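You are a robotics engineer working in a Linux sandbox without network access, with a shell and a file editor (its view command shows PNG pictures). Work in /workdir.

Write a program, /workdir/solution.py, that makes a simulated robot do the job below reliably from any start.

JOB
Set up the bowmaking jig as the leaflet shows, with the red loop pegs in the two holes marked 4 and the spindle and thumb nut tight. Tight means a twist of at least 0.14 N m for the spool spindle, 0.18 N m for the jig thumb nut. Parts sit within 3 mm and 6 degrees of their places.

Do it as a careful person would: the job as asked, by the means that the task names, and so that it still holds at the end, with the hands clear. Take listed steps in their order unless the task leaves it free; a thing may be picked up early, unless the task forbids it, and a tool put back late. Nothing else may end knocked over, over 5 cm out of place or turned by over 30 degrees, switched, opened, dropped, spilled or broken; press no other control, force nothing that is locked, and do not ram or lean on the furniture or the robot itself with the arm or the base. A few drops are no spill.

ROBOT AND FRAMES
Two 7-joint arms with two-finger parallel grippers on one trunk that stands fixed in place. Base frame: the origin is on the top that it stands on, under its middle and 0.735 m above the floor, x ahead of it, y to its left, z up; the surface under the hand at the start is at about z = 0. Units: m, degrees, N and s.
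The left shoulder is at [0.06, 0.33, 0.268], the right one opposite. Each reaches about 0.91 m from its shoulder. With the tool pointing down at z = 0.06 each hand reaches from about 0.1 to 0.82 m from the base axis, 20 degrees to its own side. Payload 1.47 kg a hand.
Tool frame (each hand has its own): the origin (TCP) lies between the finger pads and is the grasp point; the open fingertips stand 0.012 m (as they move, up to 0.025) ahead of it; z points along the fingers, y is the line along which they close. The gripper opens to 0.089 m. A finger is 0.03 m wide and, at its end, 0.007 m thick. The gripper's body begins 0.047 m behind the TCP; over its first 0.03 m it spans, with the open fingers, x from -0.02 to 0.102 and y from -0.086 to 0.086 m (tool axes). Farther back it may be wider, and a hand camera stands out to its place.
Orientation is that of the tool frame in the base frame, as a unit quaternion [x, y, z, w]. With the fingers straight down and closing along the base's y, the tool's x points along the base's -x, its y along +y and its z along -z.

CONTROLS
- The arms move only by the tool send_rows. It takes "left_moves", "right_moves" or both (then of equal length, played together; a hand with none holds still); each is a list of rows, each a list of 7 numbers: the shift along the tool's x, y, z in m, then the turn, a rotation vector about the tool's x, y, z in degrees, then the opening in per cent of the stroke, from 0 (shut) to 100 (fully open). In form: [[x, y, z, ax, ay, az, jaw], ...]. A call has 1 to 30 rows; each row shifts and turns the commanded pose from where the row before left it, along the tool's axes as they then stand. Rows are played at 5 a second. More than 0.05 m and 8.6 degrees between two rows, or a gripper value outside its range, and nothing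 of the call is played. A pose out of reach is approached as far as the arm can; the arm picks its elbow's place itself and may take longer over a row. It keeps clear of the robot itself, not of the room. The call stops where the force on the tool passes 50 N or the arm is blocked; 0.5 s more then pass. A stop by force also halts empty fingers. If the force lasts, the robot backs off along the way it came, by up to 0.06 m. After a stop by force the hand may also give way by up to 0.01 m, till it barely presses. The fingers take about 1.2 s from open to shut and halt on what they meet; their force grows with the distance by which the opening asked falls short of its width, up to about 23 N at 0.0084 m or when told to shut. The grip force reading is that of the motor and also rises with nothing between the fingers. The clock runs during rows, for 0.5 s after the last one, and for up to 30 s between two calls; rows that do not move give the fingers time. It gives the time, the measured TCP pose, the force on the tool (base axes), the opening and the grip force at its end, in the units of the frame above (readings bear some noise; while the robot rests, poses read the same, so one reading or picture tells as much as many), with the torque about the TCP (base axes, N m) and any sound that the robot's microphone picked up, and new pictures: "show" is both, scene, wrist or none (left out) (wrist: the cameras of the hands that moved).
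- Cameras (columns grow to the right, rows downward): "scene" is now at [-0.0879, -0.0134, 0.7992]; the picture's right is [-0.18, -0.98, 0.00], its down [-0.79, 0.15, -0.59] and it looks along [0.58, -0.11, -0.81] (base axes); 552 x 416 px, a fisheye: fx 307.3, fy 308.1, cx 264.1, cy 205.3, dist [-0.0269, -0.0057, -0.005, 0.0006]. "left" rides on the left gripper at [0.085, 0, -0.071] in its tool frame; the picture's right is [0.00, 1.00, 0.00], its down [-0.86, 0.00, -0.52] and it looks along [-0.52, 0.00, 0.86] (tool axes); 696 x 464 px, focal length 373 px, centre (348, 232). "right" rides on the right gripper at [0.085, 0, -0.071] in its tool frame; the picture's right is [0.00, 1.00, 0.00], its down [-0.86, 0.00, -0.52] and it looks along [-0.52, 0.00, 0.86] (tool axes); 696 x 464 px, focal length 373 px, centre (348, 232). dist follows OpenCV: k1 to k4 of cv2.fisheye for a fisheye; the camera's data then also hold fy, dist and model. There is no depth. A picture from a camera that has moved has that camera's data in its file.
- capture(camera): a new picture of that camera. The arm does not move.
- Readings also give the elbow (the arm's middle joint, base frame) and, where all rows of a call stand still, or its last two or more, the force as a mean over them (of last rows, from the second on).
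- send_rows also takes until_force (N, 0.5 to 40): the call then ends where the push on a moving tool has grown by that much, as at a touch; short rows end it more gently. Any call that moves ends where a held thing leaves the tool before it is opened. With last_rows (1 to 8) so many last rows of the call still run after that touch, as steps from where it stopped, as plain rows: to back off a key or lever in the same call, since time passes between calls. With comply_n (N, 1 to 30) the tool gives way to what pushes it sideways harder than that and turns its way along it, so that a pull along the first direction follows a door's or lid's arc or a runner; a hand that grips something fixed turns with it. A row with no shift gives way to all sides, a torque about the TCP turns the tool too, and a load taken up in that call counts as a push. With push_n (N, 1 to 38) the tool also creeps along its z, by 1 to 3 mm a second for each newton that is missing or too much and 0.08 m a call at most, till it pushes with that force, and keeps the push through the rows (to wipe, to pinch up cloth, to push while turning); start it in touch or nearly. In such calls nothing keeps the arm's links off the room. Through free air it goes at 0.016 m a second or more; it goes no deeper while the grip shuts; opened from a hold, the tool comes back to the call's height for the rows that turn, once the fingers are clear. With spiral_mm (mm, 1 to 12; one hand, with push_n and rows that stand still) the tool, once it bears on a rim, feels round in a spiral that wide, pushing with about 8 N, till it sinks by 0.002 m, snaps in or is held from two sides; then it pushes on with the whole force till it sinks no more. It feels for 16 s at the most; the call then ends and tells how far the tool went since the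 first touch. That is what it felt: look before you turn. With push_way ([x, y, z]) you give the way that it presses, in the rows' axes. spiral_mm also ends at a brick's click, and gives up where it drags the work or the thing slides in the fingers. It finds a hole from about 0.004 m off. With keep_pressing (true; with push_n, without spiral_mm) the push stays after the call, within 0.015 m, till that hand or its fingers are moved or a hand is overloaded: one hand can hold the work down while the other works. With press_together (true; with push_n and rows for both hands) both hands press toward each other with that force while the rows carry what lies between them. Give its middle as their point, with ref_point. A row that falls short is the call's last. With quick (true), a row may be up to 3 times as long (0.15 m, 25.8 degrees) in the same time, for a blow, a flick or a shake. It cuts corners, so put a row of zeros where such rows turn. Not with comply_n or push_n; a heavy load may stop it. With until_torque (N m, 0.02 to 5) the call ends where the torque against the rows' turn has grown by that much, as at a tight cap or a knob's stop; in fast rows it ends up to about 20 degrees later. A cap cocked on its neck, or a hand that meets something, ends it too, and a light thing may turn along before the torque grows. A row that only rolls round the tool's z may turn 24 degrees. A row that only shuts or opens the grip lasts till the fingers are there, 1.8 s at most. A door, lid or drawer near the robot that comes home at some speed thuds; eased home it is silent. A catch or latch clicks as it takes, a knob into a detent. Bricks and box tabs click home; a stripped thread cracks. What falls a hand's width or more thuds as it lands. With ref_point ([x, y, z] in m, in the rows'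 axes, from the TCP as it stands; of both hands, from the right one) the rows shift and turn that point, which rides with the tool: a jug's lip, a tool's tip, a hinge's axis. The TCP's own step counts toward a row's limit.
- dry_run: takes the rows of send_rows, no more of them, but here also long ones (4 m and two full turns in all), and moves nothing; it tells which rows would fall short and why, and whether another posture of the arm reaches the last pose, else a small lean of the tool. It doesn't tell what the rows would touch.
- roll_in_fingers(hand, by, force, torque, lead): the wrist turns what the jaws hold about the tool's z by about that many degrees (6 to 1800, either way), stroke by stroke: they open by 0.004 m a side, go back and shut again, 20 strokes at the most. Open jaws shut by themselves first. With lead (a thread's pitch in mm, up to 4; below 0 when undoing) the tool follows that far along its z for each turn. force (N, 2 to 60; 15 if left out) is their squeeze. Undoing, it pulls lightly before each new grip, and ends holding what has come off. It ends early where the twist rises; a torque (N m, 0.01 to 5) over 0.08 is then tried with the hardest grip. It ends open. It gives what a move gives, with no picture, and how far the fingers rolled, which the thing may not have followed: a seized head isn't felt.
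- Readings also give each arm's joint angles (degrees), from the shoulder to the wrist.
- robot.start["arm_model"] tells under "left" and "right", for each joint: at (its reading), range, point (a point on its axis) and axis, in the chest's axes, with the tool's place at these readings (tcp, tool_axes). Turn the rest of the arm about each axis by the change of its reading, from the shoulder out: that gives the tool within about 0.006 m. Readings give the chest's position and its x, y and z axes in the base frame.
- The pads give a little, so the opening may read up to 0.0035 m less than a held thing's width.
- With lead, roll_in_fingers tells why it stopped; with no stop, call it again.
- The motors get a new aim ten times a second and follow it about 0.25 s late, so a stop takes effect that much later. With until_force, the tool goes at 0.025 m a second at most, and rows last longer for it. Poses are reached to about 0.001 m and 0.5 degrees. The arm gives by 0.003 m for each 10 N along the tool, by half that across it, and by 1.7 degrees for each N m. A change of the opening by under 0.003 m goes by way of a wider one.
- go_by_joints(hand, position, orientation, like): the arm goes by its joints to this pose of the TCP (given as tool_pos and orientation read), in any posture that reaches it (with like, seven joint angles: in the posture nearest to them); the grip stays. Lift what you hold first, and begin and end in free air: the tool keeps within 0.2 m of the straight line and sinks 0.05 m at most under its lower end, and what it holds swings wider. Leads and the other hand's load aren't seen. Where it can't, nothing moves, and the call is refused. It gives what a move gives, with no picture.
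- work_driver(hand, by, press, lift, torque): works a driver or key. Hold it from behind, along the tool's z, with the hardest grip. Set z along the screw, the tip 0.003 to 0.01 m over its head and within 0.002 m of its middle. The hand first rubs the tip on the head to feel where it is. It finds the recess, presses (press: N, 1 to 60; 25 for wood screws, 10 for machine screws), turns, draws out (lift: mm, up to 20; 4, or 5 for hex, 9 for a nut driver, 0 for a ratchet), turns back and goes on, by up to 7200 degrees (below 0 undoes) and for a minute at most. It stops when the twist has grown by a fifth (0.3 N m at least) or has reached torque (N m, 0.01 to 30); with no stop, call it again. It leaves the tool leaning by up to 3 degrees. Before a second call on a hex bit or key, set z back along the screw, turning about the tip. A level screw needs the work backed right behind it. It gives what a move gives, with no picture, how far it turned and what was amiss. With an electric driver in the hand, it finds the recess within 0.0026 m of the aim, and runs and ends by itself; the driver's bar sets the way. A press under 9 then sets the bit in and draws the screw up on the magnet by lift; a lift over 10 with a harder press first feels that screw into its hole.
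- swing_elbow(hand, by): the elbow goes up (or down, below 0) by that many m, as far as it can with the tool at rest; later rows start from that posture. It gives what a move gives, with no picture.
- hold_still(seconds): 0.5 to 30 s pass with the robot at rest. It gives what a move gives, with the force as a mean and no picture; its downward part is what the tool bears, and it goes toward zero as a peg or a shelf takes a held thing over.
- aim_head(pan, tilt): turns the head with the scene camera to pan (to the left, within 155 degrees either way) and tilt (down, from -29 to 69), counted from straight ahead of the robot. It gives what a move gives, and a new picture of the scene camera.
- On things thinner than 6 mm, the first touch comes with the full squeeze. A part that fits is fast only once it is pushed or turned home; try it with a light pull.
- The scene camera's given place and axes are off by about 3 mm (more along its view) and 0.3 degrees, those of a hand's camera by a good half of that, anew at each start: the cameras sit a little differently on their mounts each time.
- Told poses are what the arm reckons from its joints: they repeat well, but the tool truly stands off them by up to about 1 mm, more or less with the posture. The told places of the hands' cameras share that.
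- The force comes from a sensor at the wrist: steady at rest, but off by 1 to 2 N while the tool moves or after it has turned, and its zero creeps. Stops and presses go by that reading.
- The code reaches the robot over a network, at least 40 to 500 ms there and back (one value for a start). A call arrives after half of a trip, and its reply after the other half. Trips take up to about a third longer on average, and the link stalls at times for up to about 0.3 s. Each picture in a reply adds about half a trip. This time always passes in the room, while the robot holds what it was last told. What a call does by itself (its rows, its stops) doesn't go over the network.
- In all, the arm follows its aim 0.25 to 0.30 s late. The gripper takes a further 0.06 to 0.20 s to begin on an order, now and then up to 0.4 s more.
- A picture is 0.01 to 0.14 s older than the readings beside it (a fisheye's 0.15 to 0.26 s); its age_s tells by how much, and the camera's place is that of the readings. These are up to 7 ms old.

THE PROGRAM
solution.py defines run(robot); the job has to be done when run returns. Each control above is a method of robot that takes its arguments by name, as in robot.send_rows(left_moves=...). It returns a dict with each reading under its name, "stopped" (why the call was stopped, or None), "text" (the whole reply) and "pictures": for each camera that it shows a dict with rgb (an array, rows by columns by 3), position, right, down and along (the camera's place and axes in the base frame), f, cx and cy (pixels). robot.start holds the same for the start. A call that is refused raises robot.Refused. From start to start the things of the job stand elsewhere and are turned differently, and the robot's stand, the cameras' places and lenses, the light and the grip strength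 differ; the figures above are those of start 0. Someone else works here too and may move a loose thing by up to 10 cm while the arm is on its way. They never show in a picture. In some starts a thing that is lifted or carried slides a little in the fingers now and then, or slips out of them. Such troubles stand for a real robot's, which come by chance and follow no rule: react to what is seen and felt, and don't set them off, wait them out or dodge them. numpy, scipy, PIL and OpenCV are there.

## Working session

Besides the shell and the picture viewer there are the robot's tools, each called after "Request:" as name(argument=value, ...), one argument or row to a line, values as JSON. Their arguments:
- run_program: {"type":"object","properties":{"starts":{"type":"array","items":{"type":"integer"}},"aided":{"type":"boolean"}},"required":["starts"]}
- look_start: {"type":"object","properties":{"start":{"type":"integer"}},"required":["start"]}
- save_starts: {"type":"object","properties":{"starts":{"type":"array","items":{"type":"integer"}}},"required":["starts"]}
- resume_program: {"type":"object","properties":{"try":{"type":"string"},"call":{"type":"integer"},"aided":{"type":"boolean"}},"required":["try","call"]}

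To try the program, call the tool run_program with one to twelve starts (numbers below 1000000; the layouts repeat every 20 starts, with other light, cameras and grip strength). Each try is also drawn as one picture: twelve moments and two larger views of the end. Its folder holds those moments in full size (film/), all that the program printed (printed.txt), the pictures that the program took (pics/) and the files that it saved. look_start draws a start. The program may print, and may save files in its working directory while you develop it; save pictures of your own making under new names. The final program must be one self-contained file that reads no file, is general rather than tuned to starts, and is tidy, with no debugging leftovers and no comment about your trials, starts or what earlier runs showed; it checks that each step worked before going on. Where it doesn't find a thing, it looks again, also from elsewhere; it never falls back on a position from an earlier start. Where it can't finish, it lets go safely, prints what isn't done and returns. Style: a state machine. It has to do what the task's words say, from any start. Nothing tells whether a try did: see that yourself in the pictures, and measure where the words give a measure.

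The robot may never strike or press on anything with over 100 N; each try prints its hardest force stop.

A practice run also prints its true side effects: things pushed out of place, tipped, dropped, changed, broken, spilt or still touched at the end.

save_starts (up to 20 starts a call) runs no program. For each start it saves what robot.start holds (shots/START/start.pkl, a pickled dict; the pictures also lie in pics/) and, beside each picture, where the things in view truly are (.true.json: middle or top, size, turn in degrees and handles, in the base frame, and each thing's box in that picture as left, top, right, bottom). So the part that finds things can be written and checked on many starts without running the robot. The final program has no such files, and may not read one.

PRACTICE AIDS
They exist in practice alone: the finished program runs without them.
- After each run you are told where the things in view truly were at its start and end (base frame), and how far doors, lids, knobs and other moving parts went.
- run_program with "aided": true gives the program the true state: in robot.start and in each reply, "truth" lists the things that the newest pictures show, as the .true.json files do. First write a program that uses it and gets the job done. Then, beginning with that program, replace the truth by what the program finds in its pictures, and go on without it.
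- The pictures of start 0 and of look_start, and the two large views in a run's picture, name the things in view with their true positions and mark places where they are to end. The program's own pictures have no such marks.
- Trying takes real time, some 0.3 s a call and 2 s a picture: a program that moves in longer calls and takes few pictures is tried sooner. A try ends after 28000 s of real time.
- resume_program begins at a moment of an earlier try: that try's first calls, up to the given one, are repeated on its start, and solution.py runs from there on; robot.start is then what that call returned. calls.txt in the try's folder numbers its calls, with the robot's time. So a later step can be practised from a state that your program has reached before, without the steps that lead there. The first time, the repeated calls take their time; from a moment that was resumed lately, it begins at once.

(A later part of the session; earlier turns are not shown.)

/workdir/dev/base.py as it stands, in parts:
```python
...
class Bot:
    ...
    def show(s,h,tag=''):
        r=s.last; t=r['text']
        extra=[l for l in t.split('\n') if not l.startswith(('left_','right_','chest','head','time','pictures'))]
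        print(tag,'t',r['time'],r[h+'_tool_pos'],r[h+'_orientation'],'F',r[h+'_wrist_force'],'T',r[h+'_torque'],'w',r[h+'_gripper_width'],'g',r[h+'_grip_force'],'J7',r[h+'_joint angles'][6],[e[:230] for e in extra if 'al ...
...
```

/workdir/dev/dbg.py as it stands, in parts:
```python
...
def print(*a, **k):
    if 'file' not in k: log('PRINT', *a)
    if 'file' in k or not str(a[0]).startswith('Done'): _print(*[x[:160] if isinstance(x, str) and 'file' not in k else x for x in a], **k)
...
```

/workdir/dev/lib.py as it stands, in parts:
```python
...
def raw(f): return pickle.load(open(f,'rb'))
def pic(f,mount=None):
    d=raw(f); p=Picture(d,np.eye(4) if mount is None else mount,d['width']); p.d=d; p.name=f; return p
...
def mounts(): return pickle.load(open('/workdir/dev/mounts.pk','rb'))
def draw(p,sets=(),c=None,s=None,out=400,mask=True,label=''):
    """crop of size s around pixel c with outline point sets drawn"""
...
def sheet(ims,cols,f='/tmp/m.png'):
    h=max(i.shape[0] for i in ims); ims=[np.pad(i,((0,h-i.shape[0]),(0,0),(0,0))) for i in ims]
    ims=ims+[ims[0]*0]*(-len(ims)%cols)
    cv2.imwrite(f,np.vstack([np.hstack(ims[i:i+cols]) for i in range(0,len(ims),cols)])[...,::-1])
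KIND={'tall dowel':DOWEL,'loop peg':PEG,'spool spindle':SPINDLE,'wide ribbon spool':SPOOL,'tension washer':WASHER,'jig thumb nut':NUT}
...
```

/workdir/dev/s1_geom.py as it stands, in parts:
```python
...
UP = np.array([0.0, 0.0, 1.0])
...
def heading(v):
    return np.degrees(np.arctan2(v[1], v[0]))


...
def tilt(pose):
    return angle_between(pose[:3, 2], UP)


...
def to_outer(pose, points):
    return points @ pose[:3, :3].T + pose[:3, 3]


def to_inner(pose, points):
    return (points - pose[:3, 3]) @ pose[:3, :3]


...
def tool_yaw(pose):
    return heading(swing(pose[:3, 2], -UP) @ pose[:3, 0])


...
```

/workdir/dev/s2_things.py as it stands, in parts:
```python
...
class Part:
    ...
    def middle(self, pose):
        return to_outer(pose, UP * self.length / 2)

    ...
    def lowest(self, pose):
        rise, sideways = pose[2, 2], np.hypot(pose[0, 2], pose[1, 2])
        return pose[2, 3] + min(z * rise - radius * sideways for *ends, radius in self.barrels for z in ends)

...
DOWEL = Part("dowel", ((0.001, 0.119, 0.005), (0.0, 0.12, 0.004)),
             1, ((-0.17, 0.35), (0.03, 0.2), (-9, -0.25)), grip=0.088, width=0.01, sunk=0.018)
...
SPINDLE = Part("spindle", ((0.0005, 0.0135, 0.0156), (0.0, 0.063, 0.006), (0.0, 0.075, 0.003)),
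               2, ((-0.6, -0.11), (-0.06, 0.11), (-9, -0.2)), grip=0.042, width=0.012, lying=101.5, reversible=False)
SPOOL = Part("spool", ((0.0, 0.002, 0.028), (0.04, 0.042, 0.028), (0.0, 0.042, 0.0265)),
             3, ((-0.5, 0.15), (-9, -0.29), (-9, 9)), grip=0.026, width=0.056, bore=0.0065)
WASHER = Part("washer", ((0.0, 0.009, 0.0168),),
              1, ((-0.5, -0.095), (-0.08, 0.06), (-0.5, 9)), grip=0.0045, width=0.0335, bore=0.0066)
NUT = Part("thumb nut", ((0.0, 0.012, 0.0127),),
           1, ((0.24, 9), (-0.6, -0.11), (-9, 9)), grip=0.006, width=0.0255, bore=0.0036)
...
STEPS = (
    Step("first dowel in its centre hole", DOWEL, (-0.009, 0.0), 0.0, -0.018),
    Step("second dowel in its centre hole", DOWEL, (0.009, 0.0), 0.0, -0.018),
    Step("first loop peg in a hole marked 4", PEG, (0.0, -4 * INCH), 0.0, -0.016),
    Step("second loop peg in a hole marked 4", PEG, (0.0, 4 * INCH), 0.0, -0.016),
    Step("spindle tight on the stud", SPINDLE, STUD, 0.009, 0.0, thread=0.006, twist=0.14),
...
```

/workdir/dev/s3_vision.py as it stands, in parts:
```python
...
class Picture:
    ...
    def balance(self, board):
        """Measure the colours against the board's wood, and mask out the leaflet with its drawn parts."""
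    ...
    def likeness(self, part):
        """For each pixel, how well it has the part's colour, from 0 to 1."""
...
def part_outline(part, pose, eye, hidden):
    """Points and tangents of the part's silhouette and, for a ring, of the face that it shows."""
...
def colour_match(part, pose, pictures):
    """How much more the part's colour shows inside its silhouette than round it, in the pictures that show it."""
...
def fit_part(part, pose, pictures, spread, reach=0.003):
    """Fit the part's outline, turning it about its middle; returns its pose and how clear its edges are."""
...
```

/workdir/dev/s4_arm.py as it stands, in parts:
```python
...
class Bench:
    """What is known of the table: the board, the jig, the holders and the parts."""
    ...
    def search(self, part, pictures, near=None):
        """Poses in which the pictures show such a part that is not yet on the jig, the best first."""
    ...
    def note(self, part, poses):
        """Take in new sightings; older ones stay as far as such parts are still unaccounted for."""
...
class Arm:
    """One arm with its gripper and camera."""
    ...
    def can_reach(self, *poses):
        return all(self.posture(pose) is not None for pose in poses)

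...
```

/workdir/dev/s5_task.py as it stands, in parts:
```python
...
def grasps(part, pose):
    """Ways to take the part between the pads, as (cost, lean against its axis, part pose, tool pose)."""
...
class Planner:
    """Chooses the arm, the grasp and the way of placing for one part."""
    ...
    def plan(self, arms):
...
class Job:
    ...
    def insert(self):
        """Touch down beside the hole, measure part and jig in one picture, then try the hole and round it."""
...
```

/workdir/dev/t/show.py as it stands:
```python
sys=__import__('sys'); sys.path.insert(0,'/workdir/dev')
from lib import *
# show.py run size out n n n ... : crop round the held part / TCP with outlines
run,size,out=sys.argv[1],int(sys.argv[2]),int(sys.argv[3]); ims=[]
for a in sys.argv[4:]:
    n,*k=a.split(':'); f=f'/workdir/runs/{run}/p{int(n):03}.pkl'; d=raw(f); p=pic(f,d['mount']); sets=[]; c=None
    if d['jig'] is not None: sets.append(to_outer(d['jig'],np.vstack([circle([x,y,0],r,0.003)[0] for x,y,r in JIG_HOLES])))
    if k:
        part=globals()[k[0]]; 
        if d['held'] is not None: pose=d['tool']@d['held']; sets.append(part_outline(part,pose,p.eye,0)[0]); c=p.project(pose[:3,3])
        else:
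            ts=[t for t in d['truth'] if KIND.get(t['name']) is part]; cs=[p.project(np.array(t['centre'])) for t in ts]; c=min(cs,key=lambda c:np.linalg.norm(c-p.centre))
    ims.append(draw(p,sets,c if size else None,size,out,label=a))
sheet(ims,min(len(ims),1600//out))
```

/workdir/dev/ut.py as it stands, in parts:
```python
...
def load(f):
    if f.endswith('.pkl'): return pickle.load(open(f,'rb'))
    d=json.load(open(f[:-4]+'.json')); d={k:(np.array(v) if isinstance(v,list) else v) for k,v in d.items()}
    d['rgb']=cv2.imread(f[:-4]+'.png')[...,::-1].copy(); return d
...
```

```bash
cd /workdir && sed -n 1,75p runs/012_start1/log.txt | grep -vE "look" | cut -c1-260
```

```text
[0s c0] FIND_JIG
[57s c32]   jigfit 0.76
[57s c32]   cal left [379.3 -18.5  36. ] [ 0.2 -0.3 -1.1]
[83s c44]   jigfit 0.59
[83s c44]   cal right [380.4 -18.6  35.9] [ 1.5 -0.4 -2.6]
[83s c44] SURVEY
[116s c66]   found dowel [(0.4, [0.43, 0.26, 0.07]), (0.26, [0.27, 0.12, 0.01]), (0.25, [0.27, 0.12, 0.01])]
[116s c66]   search dowel ['[0.429 0.261 0.072] t0 est-true [-0.8  1.2  0. ] tilt 0'] 7.2s
[116s c66]   found loop peg [(0.66, [0.26, 0.07, 0.05]), (0.64, [0.26, 0.13, 0.05]), (0.15, [0.25, 0.12, 0.05])]
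[116s c66]   search loop peg ['[0.26  0.071 0.046] t0 est-true [-0.2  0.9 -0.6] tilt 0', '[0.26  0.131 0.048] t0 est-true [0.3 1.  0.6] tilt 0'] 4.4s
[116s c66]   found spindle [(0.61, [0.5, -0.05, 0.05]), (0.25, [0.5, -0.07, 0.01])]
[116s c66]   search spindle ['[ 0.504 -0.047  0.047] t0 est-true [-0.4  1.2  0.1] tilt 0'] 3.8s
[116s c66]   found spool [(0.59, [0.32, -0.44, 0.03]), (0.14, [0.33, -0.43, 0.03])]
[116s c66]   search spool ['[ 0.32  -0.437  0.034] t4 est-true [-0.2  0.6  3.7] tilt 0'] 4.3s
[116s c66]   found washer [(0.57, [0.17, -0.29, 0.01]), (0.33, [-0.02, 0.41, 0.03])]
[116s c66]   search washer ['[ 0.173 -0.292  0.013] t0 est-true [-0.1  0.4 -1.3] tilt 0', '[-0.024  0.409  0.026] t90 est-true [-197.1  700.8   11.9] tilt 0'] 4.3s
[116s c66]   found thumb nut [(0.57, [0.27, -0.28, 0.02])]
[116s c66]   search thumb nut ['[ 0.265 -0.28   0.015] t0 est-true [0.  0.8 0.2] tilt 0'] 2.0s
[116s c66] CHOOSE
[116s c66]   plan ('left', 'yaw -15 tilt 0', 'grip', [0.0, 0.0, 12.0], np.True_, [0.37, -0.019, 0.018], 'yaw 0 tilt 0') 1.7s
[116s c66] LOCATE
[152s c72]   found dowel [(0.58, [0.43, 0.27, 0.07]), (0.38, [0.43, 0.2, 0.07]), (0.38, [0.44, 0.29, 0.07])]
[152s c72]   search dowel ['[0.43  0.268 0.066] t0 est-true [ 0.3  8.3 -5.5] tilt 0', '[0.43  0.203 0.07 ] t0 est-true [-0.4  3.2 -2.4] tilt 0', '[0.435 0.293 0.074] t0 est-true [ 5.1 32.5  1.5] tilt 0'] 0.4s
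[160s c76]   found dowel [(0.55, [0.43, 0.26, 0.07]), (0.46, [0.43, 0.26, 0.08]), (0.42, [0.43, 0.2, 0.07])]
[160s c76]   search dowel ['[0.429 0.261 0.071] t0 est-true [-0.9  0.6 -0.6] tilt 0', '[0.428 0.259 0.078] t0 est-true [-1.6 -1.   6.1] tilt 0', '[0.428 0.195 0.071] t0 est-true [-2.4 -4.8 -0.6] tilt 0'] 1.9s
[160s c76]   plan None 0.5s
[160s c76] CHOOSE
[160s c76]   plan None 0.9s
[160s c76]   plan None 0.8s
[160s c76] PRINT CHOOSE: the dowel cannot be gripped where it is
[160s c76] RECOVER
[167s c78] SURVEY
[196s c99]   found dowel [(0.5, [0.43, 0.26, 0.07]), (0.41, [0.43, 0.2, 0.07]), (0.15, [0.42, 0.22, 0.01])]
[196s c99]   search dowel ['[0.429 0.261 0.071] t0 est-true [-0.7  1.2 -0.6] tilt 0', '[0.43  0.201 0.071] t0 est-true [-0.4  1.1 -1.4] tilt 0'] 6.6s
[196s c99]   found loop peg [(0.66, [0.26, 0.07, 0.05]), (0.62, [0.26, 0.13, 0.05]), (0.19, [0.24, 0.05, 0.03])]
[196s c99]   search loop peg ['[0.259 0.071 0.046] t0 est-true [-0.7  0.8 -0.8] tilt 0', '[0.26  0.132 0.048] t0 est-true [0.1 1.5 1.2] tilt 0'] 5.3s
[196s c99]   found spindle [(0.63, [0.5, -0.05, 0.05]), (0.3, [0.52, -0.02, 0.01])]
[196s c99]   search spindle ['[ 0.504 -0.046  0.046] t0 est-true [-0.4  1.7 -1.1] tilt 0', '[ 0.52  -0.022  0.011] t101 est-true [ 15.6  25.6 -36.2] tilt 0'] 4.6s
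[196s c99]   found spool [(0.5, [0.32, -0.44, 0.03])]
[196s c99]   search spool ['[ 0.32  -0.438  0.03 ] t0 est-true [-0.4  0.5 -0.1] tilt 0'] 2.4s
[196s c99]   found washer [(0.56, [0.17, -0.29, 0.01]), (0.2, [0.18, -0.28, 0.03])]
[196s c99]   search washer ['[ 0.173 -0.292  0.015] t0 est-true [-0.1  0.4  0.9] tilt 0'] 2.9s
[196s c99]   found thumb nut [(0.52, [0.26, -0.28, 0.01])]
[196s c99]   search thumb nut ['[ 0.265 -0.28   0.015] t0 est-true [-0.5  0.6 -0.3] tilt 0'] 1.4s
[196s c99] CHOOSE
[196s c99]   plan ('left', 'yaw -15 tilt 0', 'grip', [0.0, 0.0, 12.0], np.True_, [0.37, -0.019, 0.018], 'yaw 0 tilt 0') 2.4s
[226s c100] LOCATE
[233s c106]   found dowel [(0.5, [0.43, 0.29, 0.07]), (0.32, [0.43, 0.2, 0.07]), (0.13, [0.41, 0.16, 0.07])]
```

```bash
cd /workdir && sed -n 18,45p dev/e3.py | cut -c1-200; grep -iE "spiral" runs/00*/printed.txt | cut -c1-400 | head; cat dev/e5.py | cut -c1-200 | head -50; grep -h "" runs/007_start0/printed.txt | cut -c1-220 | sed -n 1,40p
```

```text
        b.move(h,[src[0]+off,src[1],zg+0.05],DOWN,step=0.01)
        b.snap(h,f'held{k}'); b.truth('dowel' if k<2 else 'peg')
        if k>=2: b.move(h,[src[0]+off,src[1],0.13],DOWN)
        if k==2: b.move(h,[src[0]+off,dst[1],0.13],DOWN)
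        b.move(h,[dst[0]+off,dst[1],zg+0.05],DOWN)
        b.move(h,[dst[0]+off,dst[1],zg+0.03],DOWN)
        b.snap(h,f'over{k}'); b.truth('dowel' if k<2 else 'peg')
        b.move(h,[dst[0]+off,dst[1],zg-0.005],DOWN,step=0.002,until_force=4); b.show(h,'touch')
        b.snap(h,f'touch{k}'); b.truth('dowel' if k<2 else 'peg')
        b.send(h,[[0,0,0,0,0,0,0]]*5,push_n=15,spiral_mm=4); b.show(h,'spiral')
        b.truth('dowel' if k<2 else 'peg')
        b.send(h,[[0,0,0,0,0,0,0]]*10,push_n=25); b.show(h,'push')
        b.truth('dowel' if k<2 else 'peg')
        b.send(h,[[0,0,-0.001,0,0,0,0]]*14,until_force=4); b.show(h,'pull')
        b.truth('dowel' if k<2 else 'peg')
        b.grip(h,35)
        p,_=b.pose(h); b.move(h,[p[0],p[1],0.2],DOWN); b.snap(h,f'after{k}')
        b.truth('dowel' if k<2 else 'peg')
runs/005_start0/printed.txt:spiral t 45.5 [0.4425, 0.0292, 0.1297] [-0.001, 1.0, 0.001, 0.004] F [1.1, -0.3, -0.3] T [0.02, -0.29, 0.01] w 0.0096 g 22.9 stop None ["left joints allow a turn about the tool's z of: [20.0, -360.0]", 'the left tool went since the first touch: [0.0023, 0.0009, -0.0065]']
runs/005_start0/printed.txt:spiral t 86.5 [0.4167, 0.0302, 0.115] [0.019, 1.0, -0.002, 0.002] F [0.2, -0.3, 8.6] T [-0.05, -0.09, -0.01] w 0.0099 g 22.3 stop None ["left joints allow a turn about the tool's z of: [20.0, -320.0]", 'the left tool went since the first touch: [-0.0002, 0.0001, -0.0038]']
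runs/005_start0/printed.txt:spiral t 129.4 [0.4333, -0.0712, 0.0733] [0.0, 1.0, -0.008, 0.003] F [1.5, -3.1, 7.8] T [-0.1, -0.08, 0.0] w 0.0161 g 23.1 stop None ["left joints allow a turn about the tool's z of: [80.0, -350.0]", 'the left tool went since the first touch: [0.0021, 0.0005, -0.0029]']
runs/005_start0/printed.txt:spiral t 164.8 [0.43, 0.1303, 0.0739] [0.0, 1.0, 0.012, 0.013] F [-0.5, 0.5, 1.6] T [0.01, -0.02, 0.0] w 0.0161 g 22.7 stop stopped in row 5 (left hand): it sank and bears again, or is held from two sides; the commanded pose is now the measured one ["left joints allow a turn about the tool's z of: [20.0, -360.0]", 'the left tool went since the first touch: [-0.0012, -0.
def run(robot):
    b=Bot(robot)
    h='right'
    S=(0.4305,-0.155)
    b.grip(h,50)
    p,R=b.pose(h)
    b.move(h,[*S,0.09],R)
    b.send(h,[[0,0,0,0,0,-20,50]]*8)
    b.move(h,[*S,0.075],DOWN)
    b.move(h,[*S,0.055],DOWN,step=0.002,until_force=3); b.show(h,'down')
    p,R=b.pose(h)
    b.move(h,[*S,p[2]+0.003],DOWN)
    b.grip(h,0); b.show(h,'gripped'); b.snap(h,'foot')
    for i in range(3):
        b.send(h,[[0,0,0,0,0,1.5,0]]*30,until_torque=0.2 if i==0 else 0.03); b.show(h,'twist')
        b.last=robot.hold_still(seconds=0.6); b.show(h,'still')
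        b.truth('spindle','making')
        if b.last[h+'_torque'][2]>0.2: break
    b.grip(h,50)
    b.move(h,[*S,0.16],DOWN)
    # spool
    for name,src,zg,zc,zt,jaw in (('spool',(0.293,-0.16),0.05,0.165,0.07,85),('washer',(0.514,-0.234),0.036,0.15,0.10,60),('nut',(0.426,-0.345),0.036,0.15,0.11,50)):
        b.move(h,[*src,0.16],DOWN,jaw=jaw)
        b.move(h,[*src,zg],DOWN,step=0.02)
        b.move(h,[*src,zg],DOWN)
        b.grip(h,0); b.show(h,'gripped '+name)
        b.move(h,[*src,zc],DOWN,step=0.02)
        b.move(h,[*S,zc],DOWN)
        b.move(h,[*S,zc-0.005],DOWN)
        b.snap(h,name+'_over'); b.truth(name)
        b.move(h,[*S,zt],DOWN,step=0.004,until_force=4); b.show(h,'touch'); b.truth(name)
        b.snap(h,name+'_on')
        if name!='nut':
            b.grip(h,jaw); b.move(h,[*S,0.16],DOWN); b.truth(name)
    for i in range(3):
        b.last=robot.roll_in_fingers(hand=h,by=1800,lead=1.0,torque=0.24,force=15); b.show(h,'roll'); b.truth('nut','spindle','making')
        b.snap(h,f'nut_roll{i}')
        if 'stopped' in b.last['text']: break
    b.jaw[h]=50
    b.grip(h,50)
    b.move(h,[*S,0.2]); b.truth('nut','washer','spool'); b.snap(h,'nut_done')
grip right 50 0.0447 0.0 [0.4, -0.4, -0.3] 338.7
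move right [ 0.4305 -0.155   0.055 ] err [-0.4 -0.3  9.7] F [-0.5, -1.1, 1.2] stop stopped in row 7 (right hand): the force on the tool changed by as much as was a t 344.7 [121.7, -62.6, -91.0, 134.9, -70.3, 70.3, -106.7
down t 344.7 [0.4301, -0.1553, 0.0647] [0.002, 1.0, 0.001, -0.001] F [-0.5, -1.1, 1.2] T [0.1, -0.01, 0.0] w 0.0447 g 0.1 J7 -106.7 ["stopped in row 7 (right hand): the force on the tool changed by as much as was asked; 
grip right 0 0.032 23.1 [0.2, 0.5, 0.5] 346.8
gripped t 346.8 [0.4307, -0.1547, 0.0672] [-0.001, 1.0, -0.004, 0.003] F [0.2, 0.5, 0.5] T [0.05, 0.02, -0.01] w 0.032 g 23.1 J7 -106.8 []
twist t 352.1 [0.4306, -0.1548, 0.0671] [0.149, 0.989, -0.004, 0.002] F [0.0, 0.0, -0.2] T [0.04, 0.04, -0.07] w 0.0312 g 22.8 J7 -90.4 ['stopped in row 13 (right hand): the torque grew by the amount asked; the commanded
still t 353.5 [0.4306, -0.1548, 0.0671] [0.149, 0.989, -0.004, 0.002] F [0.2, -0.1, 0.0] T [0.03, 0.05, -0.09] w 0.0312 g 22.7 J7 -90.4 []
   TRUTH spool spindle [0.43, -0.155, 0.074] 17.0 0 [0.036, 0.111]
   TRUTH bowmaking jig [0.43, -0.01, 0.027] -90.0 0 [0.009, 0.045]
twist t 354.7 [0.4306, -0.1548, 0.0671] [0.155, 0.988, -0.004, 0.002] F [0.1, 0.6, -0.2] T [-0.05, 0.04, -0.14] w 0.0312 g 23.0 J7 -89.8 ['stopped in row 2 (right hand): the torque grew by the amount asked; the commanded
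still t 355.9 [0.4306, -0.1548, 0.0671] [0.154, 0.988, -0.004, 0.002] F [0.1, 0.3, -0.3] T [-0.02, 0.03, -0.11] w 0.0312 g 22.4 J7 -89.9 []
   TRUTH spool spindle [0.43, -0.155, 0.074] 17.0 0 [0.036, 0.111]
   TRUTH bowmaking jig [0.43, -0.01, 0.027] -90.0 0 [0.009, 0.045]
twist t 357.1 [0.4307, -0.1548, 0.0671] [0.158, 0.987, -0.004, 0.002] F [-0.6, 0.1, 0.1] T [0.01, -0.07, -0.18] w 0.0312 g 23.0 J7 -89.5 ['stopped in row 2 (right hand): the torque grew by the amount asked; the commanded
still t 358.3 [0.4307, -0.1548, 0.0671] [0.157, 0.988, -0.004, 0.002] F [-0.7, 0.1, 0.3] T [-0.01, -0.06, -0.16] w 0.0312 g 23.3 J7 -89.5 []
   TRUTH spool spindle [0.43, -0.155, 0.074] 17.0 0 [0.036, 0.111]
   TRUTH bowmaking jig [0.43, -0.01, 0.027] -90.0 0 [0.009, 0.045]
grip right 50 0.0445 0.0 [-0.4, 0.1, 0.0] 360.3
grip right 0 0.0559 22.5 [-0.6, 0.0, 0.1] 367.9
gripped spool t 367.9 [0.2931, -0.1595, 0.0496] [0.001, 1.0, 0.0, -0.001] F [-0.6, 0.0, 0.1] T [0.01, -0.07, 0.0] w 0.0559 g 22.5 J7 -93.8 []
   TRUTH wide ribbon spool [0.43, -0.155, 0.14] -1.0 0 [0.119, 0.161]
   TRUTH spool spindle [0.43, -0.155, 0.074] 17.0 0 [0.036, 0.111]
move right [ 0.4305 -0.155   0.07  ] err [-0.5  0.2 20.5] F [-0.8, -0.4, 0.2] stop stopped in row 20 (right hand): the force on the tool changed by as much as was  t 377.0 [120.2, -60.7, -87.0, 134.5, -66.3, 71.8, -108.3
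touch t 377.0 [0.43, -0.1548, 0.0905] [0.001, 1.0, 0.001, 0.0] F [-0.8, -0.4, 0.2] T [0.04, -0.07, 0.0] w 0.0559 g 22.8 J7 -108.3 ["stopped in row 20 (right hand): the force on the tool changed by as much as was asked; t
   TRUTH wide ribbon spool [0.43, -0.155, 0.071] -1.0 0 [0.05, 0.092]
   TRUTH spool spindle [0.43, -0.155, 0.074] 17.0 0 [0.036, 0.111]
grip right 85 0.0751 0.1 [0.1, -0.6, -0.4] 378.8
   TRUTH wide ribbon spool [0.43, -0.155, 0.071] -1.0 0 [0.05, 0.092]
   TRUTH spool spindle [0.43, -0.155, 0.074] 17.0 0 [0.036, 0.111]
grip right 0 0.0341 22.6 [0.2, -0.2, -0.4] 385.7
gripped washer t 385.7 [0.5141, -0.2343, 0.0358] [0.001, 1.0, 0.003, 0.004] F [0.2, -0.2, -0.4] T [0.02, 0.03, 0.0] w 0.0341 g 22.6 J7 -121.1 []
   TRUTH tension washer [0.431, -0.155, 0.123] -163.0 1 [0.118, 0.128]
move right [ 0.4305 -0.155   0.1   ] err [ 0.1  0.2 19. ] F [-0.7, -0.2, 0.3] stop stopped in row 9 (right hand): the force on the tool changed by as much as was a t 392.5 [118.5, -59.4, -82.6, 133.4, -62.4, 74.0, -109.8
touch t 392.5 [0.4306, -0.1548, 0.119] [0.001, 1.0, 0.003, 0.001] F [-0.7, -0.2, 0.3] T [0.03, -0.1, 0.0] w 0.0341 g 23.2 J7 -109.8 ["stopped in row 9 (right hand): the force on the tool changed by as much as was asked; 
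   TRUTH tension washer [0.43, -0.155, 0.097] -163.0 0 [0.092, 0.101]
grip right 60 0.0533 0.0 [-0.4, 0.0, -0.3] 394.4
   TRUTH tension washer [0.43, -0.155, 0.097] -163.0 0 [0.092, 0.101]
grip right 0 0.0252 22.8 [-0.4, 0.9, -0.1] 401.4
gripped nut t 401.4 [0.4263, -0.3457, 0.0358] [0.003, 1.0, 0.001, -0.001] F [-0.4, 0.9, -0.1] T [-0.06, -0.03, 0.0] w 0.0252 g 22.8 J7 -129.8 []
   TRUTH jig thumb nut [0.43, -0.155, 0.125] 78.0 0 [0.119, 0.131]
```

```bash
cd /workdir && sed -n 60,135p runs/012_start1/log.txt | grep -E "look|dowel|PRINT|LOCATE|PICK" | cut -c1-250 | tail -32; python3 dev/t/show.py 012_start1 0 520 16 17 19 20 27 28
```

```text
[226s c100] LOCATE
[233s c106]   look p027 left [0.41  0.087 0.23 ] J [ 36  -3   6 119 -13  72 -54]
[233s c106]   found dowel [(0.5, [0.43, 0.29, 0.07]), (0.32, [0.43, 0.2, 0.07]), (0.13, [0.41, 0.16, 0.07])]
[233s c106]   search dowel ['[0.432 0.286 0.072] t0 est-true [ 2.1 26.4  0.2] tilt 0', '[0.429 0.2   0.072] t0 est-true [-1.4 -0.1  0.3] tilt 0'] 0.6s
[241s c110]   look p028 left [0.461 0.257 0.184] J [ 12  -4  -9 128  14  64  56]
[241s c110]   found dowel [(0.5, [0.43, 0.26, 0.07]), (0.49, [0.43, 0.26, 0.07]), (0.44, [0.43, 0.2, 0.07])]
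[241s c110]   search dowel ['[0.429 0.26  0.071] t0 est-true [-1.   0.3 -0.6] tilt 0', '[0.428 0.259 0.07 ] t0 est-true [-1.9 -0.6 -1.6] tilt 0', '[0.428 0.198 0.07 ] t0 est-true [-1.8 -1.8 -1.8] tilt 0'] 2.1s
[241s c110] PICK
[250s c115]   look p029 left [0.429 0.198 0.169] J [ 27 -11  -7 139  -2  52   6]
[250s c115] PRINT PICK: the dowel has been moved
[259s c121]   look p030 left [0.46  0.269 0.32 ] J [  2 -21   0 126  14  68 -62]
[262s c124]   look p031 left [0.28 0.27 0.32] J [  2 -60   0 148  12  84 -58]
[266s c127]   look p032 left [0.36  0.079 0.319] J [ 36 -28   1 133   7  62 -26]
[274s c132]   look p033 right [ 0.46 -0.27  0.32] J [  2 -21   0 126  14  68 -62]
[277s c135]   look p034 right [ 0.28 -0.27  0.32] J [  2 -60   0 148  13  84 -58]
[281s c138]   look p035 right [ 0.36  -0.08   0.319] J [ 36 -28   1 133   7  62 -26]
[281s c138]   found dowel [(0.45, [0.43, 0.26, 0.07]), (0.38, [0.43, 0.2, 0.07]), (0.17, [0.42, 0.2, 0.07])]
[281s c138]   search dowel ['[0.429 0.261 0.072] t0 est-true [-1.   1.3 -0.3] tilt 0', '[0.43  0.201 0.071] t0 est-true [ 0.3  1.2 -0.8] tilt 0'] 5.3s
[305s c139] LOCATE
[311s c145]   look p036 left [0.41  0.088 0.233] J [ 37  -3   4 119 -13  72 -54]
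[311s c145]   found dowel [(0.5, [0.43, 0.28, 0.07]), (0.32, [0.43, 0.2, 0.07]), (0.24, [0.41, 0.16, 0.07])]
[311s c145]   search dowel ['[0.431 0.278 0.07 ] t0 est-true [ 0.9 18.3 -1.9] tilt 0', '[0.429 0.201 0.071] t0 est-true [-1.2  1.2 -0.9] tilt 0'] 0.5s
[320s c149]   look p037 left [0.461 0.259 0.184] J [ 14  -4 -10 128  14  63  56]
[320s c149]   found dowel [(0.49, [0.43, 0.26, 0.07]), (0.45, [0.43, 0.2, 0.07]), (0.28, [0.42, 0.18, 0.06])]
[320s c149]   search dowel ['[0.428 0.259 0.07 ] t0 est-true [-2.1 -0.8 -1.9] tilt 0', '[0.428 0.198 0.07 ] t0 est-true [-1.9 -2.1 -2. ] tilt 0', '[0.416 0.178 0.062] t0 est-true [-13.8 -22.3  -9.9] tilt 0'] 1.4s
[320s c149] PICK
[326s c154]   look p038 left [0.432 0.203 0.168] J [ 24 -10  -4 138  -1  52  80]
[352s c167]   look p039 left [ 0.377 -0.028  0.16 ] J [ 37   6  11 121  -1  53  49]
[364s c174]   look p040 left [ 0.377 -0.028  0.136] J [ 37   9  11 123  -2  49  50]
[386s c187]   look p041 left [0.384 0.06  0.204] J [ 32 -12   2 136  18  51 102]
[386s c187] PRINT Done: first dowel in its centre hole.
[386s c187] LOCATE
```

View /tmp/m.png

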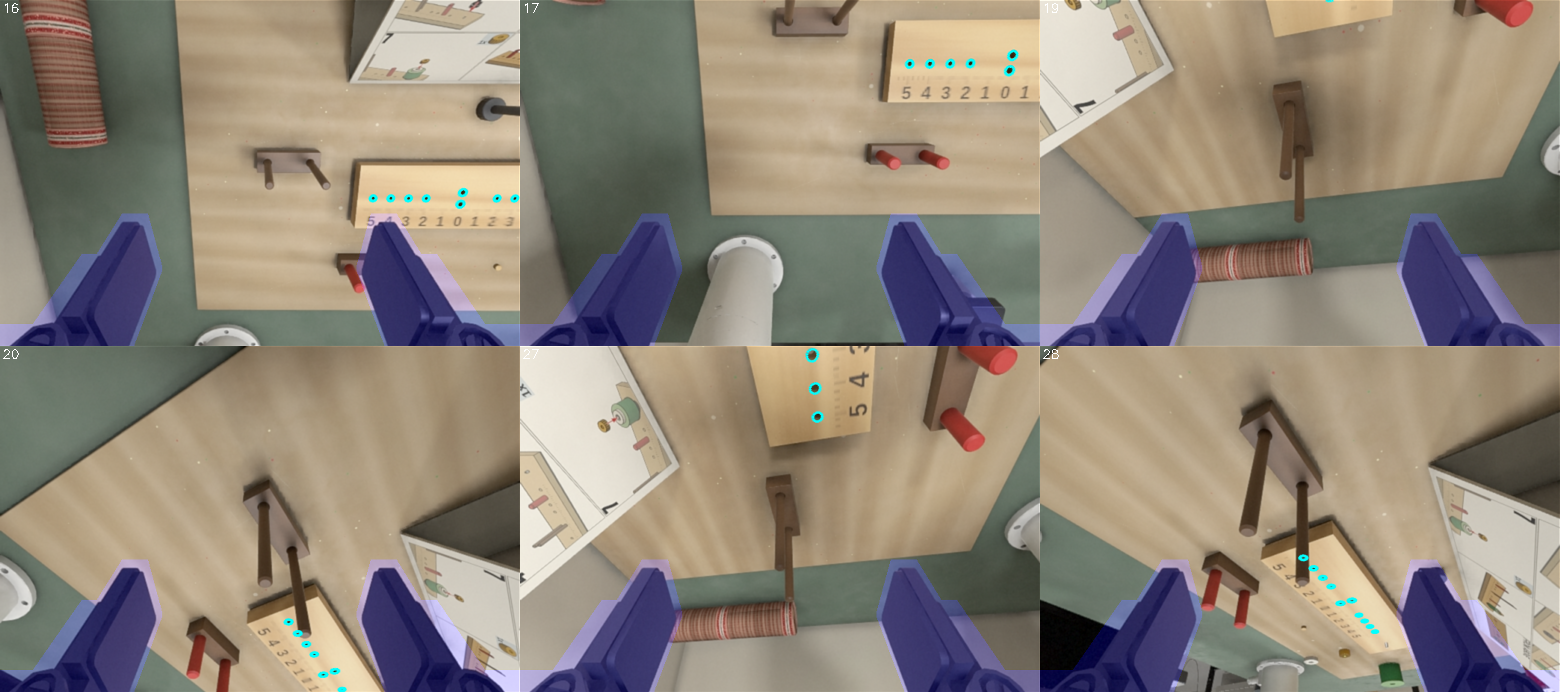

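```bash
cd /workdir
cat > dev/t/moved.py <<'E'
import pickle,glob,os,numpy as np,sys
for r in sorted(sum((glob.glob('/workdir/runs/'+a) for a in sys.argv[1:]),[])):
    last={}; 
    for f in sorted(glob.glob(r+'/*.pkl'),key=os.path.getmtime):
        d=pickle.load(open(f,'rb'))
        if not isinstance(d,dict): continue
        for t in d.get('truth') or []:
            n=t['name']; c=np.array(t['centre']); L=last.setdefault(n,[])
            if all(np.linalg.norm(c-o)>0.004 for o in L):
                if len(L)>=(2 if n in('tall dowel','loop peg') else 1) and np.linalg.norm(c-d['tool'][:3,3] if 'tool' in d else 1)>0.07: print(os.path.basename(r),os.path.basename(f),n,c,t['tilt'])
                L.append(c)
E
python3 dev/t/moved.py '011_*' '010_*' '012_*' | grep -vE "_(held|over)" | cut -c1-120 | head -70
```

```text
010_start10 dowel0_fellscene.pkl tall dowel [0.241 0.039 0.014] 90
010_start10 peg0_fellscene.pkl loop peg [0.481 0.141 0.017] 90
010_start10 washer_fellscene.pkl tension washer [ 0.267 -0.271  0.014] 0
011_start11 dowel0_fellscene.pkl tall dowel [0.238 0.039 0.014] 90
011_start11 peg0_fellscene.pkl loop peg [0.481 0.141 0.017] 90
011_start11 spindle_fellscene.pkl spool spindle [ 0.209 -0.226  0.02 ] 102
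011_start16 dowel0_fellscene.pkl tall dowel [0.233 0.058 0.014] 90
011_start16 peg0_fellscene.pkl loop peg [0.481 0.19  0.017] 90
011_start16 spindle_fellscene.pkl spool spindle [ 0.36  -0.303  0.02 ] 102
011_start16 spool_fellscene.pkl wide ribbon spool [ 0.339 -0.177  0.03 ] 0
011_start25 dowel0_fellscene.pkl tall dowel [0.205 0.046 0.014] 90
011_start25 peg0_fellscene.pkl loop peg [0.48  0.138 0.017] 90
011_start25 spindle_fellscene.pkl spool spindle [ 0.337 -0.28   0.02 ] 102
011_start4 peg0_fellscene.pkl loop peg [0.478 0.039 0.017] 90
011_start42 dowel0_fellscene.pkl tall dowel [ 0.317 -0.125  0.014] 90
011_start42 peg0_fellscene.pkl loop peg [ 0.531 -0.01   0.017] 90
011_start6 dowel0_fellscene.pkl tall dowel [ 0.233 -0.018  0.014] 90
011_start6 peg0_fellscene.pkl loop peg [0.479 0.091 0.017] 90
011_start6 spool_fellscene.pkl wide ribbon spool [ 0.314 -0.245  0.03 ] 0
011_start68 dowel0_fellscene.pkl tall dowel [0.292 0.04  0.014] 90
011_start68 peg0_fellscene.pkl loop peg [0.53  0.14  0.017] 90
011_start68 spindle_fellscene.pkl spool spindle [ 0.431 -0.261  0.02 ] 102
011_start68 spool_fellscene.pkl wide ribbon spool [ 0.493 -0.212  0.03 ] 0
011_start68 nut_fellscene.pkl jig thumb nut [ 0.42  -0.23   0.021] 31
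012_start0 p024.pkl tall dowel [0.422 0.03  0.078] 0
012_start0 p030.pkl tall dowel [0.439 0.03  0.078] 0
012_start0 p036.pkl loop peg [ 0.431 -0.072  0.053] 0
012_start0 p043.pkl loop peg [0.43  0.132 0.053] 0
012_start0 p049.pkl spool spindle [ 0.43  -0.155  0.074] 0
012_start1 p041.pkl tall dowel [ 0.371 -0.02   0.078] 0
012_start1 p048.pkl tall dowel [ 0.39  -0.02   0.078] 0
012_start1 p055.pkl loop peg [ 0.38  -0.121  0.053] 0
012_start1 p061.pkl loop peg [0.38  0.082 0.053] 0
012_start1 p067.pkl spool spindle [ 0.379 -0.205  0.074] 0
012_start1 p085.pkl loop peg [ 0.376 -0.121  0.053] 0
012_start1 p085.pkl spool spindle [ 0.374 -0.205  0.074] 0
012_start1 p103.pkl tall dowel [ 0.385 -0.02   0.078] 0
012_start1 p103.pkl tall dowel [ 0.367 -0.02   0.078] 0
012_start1 p103.pkl spool spindle [ 0.37  -0.205  0.074] 0
012_start1 p103.pkl bowmaking jig [ 0.375 -0.06   0.027] 0
```

```bash
cd /workdir && cat > dev/t/tilted.py <<'E'
sys=__import__('sys'); sys.path.insert(0,'/workdir/dev')
from lib import *
M=mounts()
class R: pass
for s,part,nm in ((4,None,None),(25,None,None),(68,None,None),(11,None,None),(6,None,None)):
    run=f'/workdir/runs/011_start{s}'
    for nm,part in (('spindle',SPINDLE),('spool',SPOOL),('washer',WASHER),('nut',NUT)):
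        fs=[f for k in 'ab' for f in glob.glob(run+f'/*{nm}_{k}.pkl')]
        if len(fs)<2: continue
        ps=[pic(f,M[run,raw(f)['side']]) for f in fs]; jig=M[run]
        ts=[t for p in ps for t in p.d['truth'] if KIND.get(t['name']) is part]
        if not ts or (ts[0]['tilt']<3 and ts[0]['centre'][0]>0.2): continue
        t=ts[0]
        for p in ps: p.balance(jig)
        b=Bench(jig); seen=b.search(part,ps,near=np.array(t['centre']))
        r=R(); r.start=raw(f'/workdir/shots/{s%20}/start.pkl'); arms=[Arm(r,'right'),Arm(r,'left')]
        for a in arms: a.jig=jig
        pose=seen[0]; b.note(part,[pose]); st=[x for x in STEPS if x.part is part][0]
        print(s,nm,t['centre'],t['tilt'],'est',part.middle(pose).round(4),round(tilt(pose)),round(heading(pose[:3,2])),'lowest',round(part.lowest(pose),4),'edge x',round(jig[0,3]-.22,3))
        pl=Planner(b,st,pose,[]); p=pl.plan(arms)
        print('   ',p and (p.arm.side,round(tool_yaw(p.grasp)),round(180-tilt(p.grasp)),(to_inner(p.grasp,to_outer(p.pose,UP*part.grip))*1000).round(),p.to_seat,round(pl.tight.gap(p.grasp,pl.points),4)))
        if p is None:
            G=sorted(((pl.tight.gap(g[3],pl.points),g) for g in grasps(part,pose)),key=lambda x:-x[0])[:5]
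            for gap,g in G: print('      ',round(gap,4),g[1],round(tool_yaw(g[3])),round(180-tilt(g[3])),(to_inner(g[3],to_outer(g[2],UP*part.grip))*1000).round(),[a.can_reach(g[3]) for a in arms])
E
python3 dev/t/tilted.py
```

```text
25 spool [0.148, -0.134, 0.027] 14 est [ 0.1487 -0.1327  0.0276] 15 179 lowest 0.0002 edge x 0.162
    ('left', -1, 15, array([-0., -0.,  9.]), False, np.float64(0.0136))
68 washer [0.204, 0.018, 0.011] 25 est [0.205  0.0172 0.0114] 25 -178 lowest 0.0003 edge x 0.211
    None
       0.0014 -30 16 9 [11. -0. 22.] [True, True]
       0.0014 -30 -11 9 [11. -0. 22.] [True, True]
       0.0011 -15 2 10 [ 0.  0. 22.] [True, True]
       0.0009 -30 16 9 [ 6. -0. 22.] [True, True]
       0.0008 -15 2 10 [-11.  -0.  22.] [True, True]
11 nut [0.156, -0.036, 0.013] 42 est [ 0.1569 -0.0352  0.0119] 36 -180 lowest -0.0005 edge x 0.161
    None
       0.0002 -45 -11 13 [11.  0. 21.] [True, True]
       0.0002 -45 12 13 [11. -0. 21.] [True, True]
       -0.0017 -45 0 9 [11.  0. 21.] [True, True]
       -0.0025 -45 0 9 [ 6.  0. 21.] [True, True]
       -0.0035 -45 0 9 [ 0.  0. 21.] [True, True]
```

```bash
cd /workdir && df -h . | tail -1; du -sh runs/012_start1 runs/012_start1/pics; ls runs/012_start1/pics | wc -l; ls runs/012_start1/pics | head -8;  ls runs/012_start1/pics | tail -3; ls runs/012_start1/*.pkl | wc -l; grep -h "too hard" runs/006_start0/printed.txt | head -1 | cut -c150-500; grep -c ELBOW runs/012_*/log.txt; grep -h SOUND runs/012_*/log.txt | head -3; grep -il "sound\|thud\|click" runs/*/printed.txt | head; free -g | head -2
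cat > /tmp/a.py <<'E'
import sys; sys.path.insert(0,'/workdir/dev')
from lib import *
run='/workdir/runs/012_start1/'
ps=[]
for n in (27,28,29):
    d=raw(run+f'p{n:03}.pkl'); p=pic(run+f'p{n:03}.pkl',d['mount']); p.balance(d['board']); ps.append(p)
b=Bench(d['board']); seen=b.search(DOWEL,ps[:2],near=np.array([.43,.2,.07])); pose=seen[-1]
pose,_=fit_part(DOWEL,pose,ps,[.001,.001,.001,0,0,0],.002); print(pose[:3,3],[colour_match(DOWEL,pose,[p]) for p in ps])
ims=[draw(ps[2],[part_outline(DOWEL,pose,ps[2].eye,.02)[0]],out=696), np.uint8(np.dstack([ps[2].likeness(DOWEL)*255]*3))]
sheet(ims,2)
E
python3 /tmp/a.py
```

```text
/dev/vda        252G  2.6G   79G   4% /
176M	runs/012_start1
260
000_left.json
000_left.png
000_right.json
000_right.png
000_scene.json
000_scene.png
006_right.json
006_right.png
902_right.png
906_right.json
906_right.png
127
 680.0', 'strokes: 7', 'stopped: it turns too hard, or the strokes slip, at about 0.14 N m']
runs/012_start0/log.txt:0
runs/012_start1/log.txt:0
               total        used        free      shared  buff/cache   available
Mem:               3           0           3           0           0           3
[0.42827688 0.19833179 0.01021705] [np.float32(0.33503383), np.float32(0.71290815), np.float32(0.20692065)]
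```

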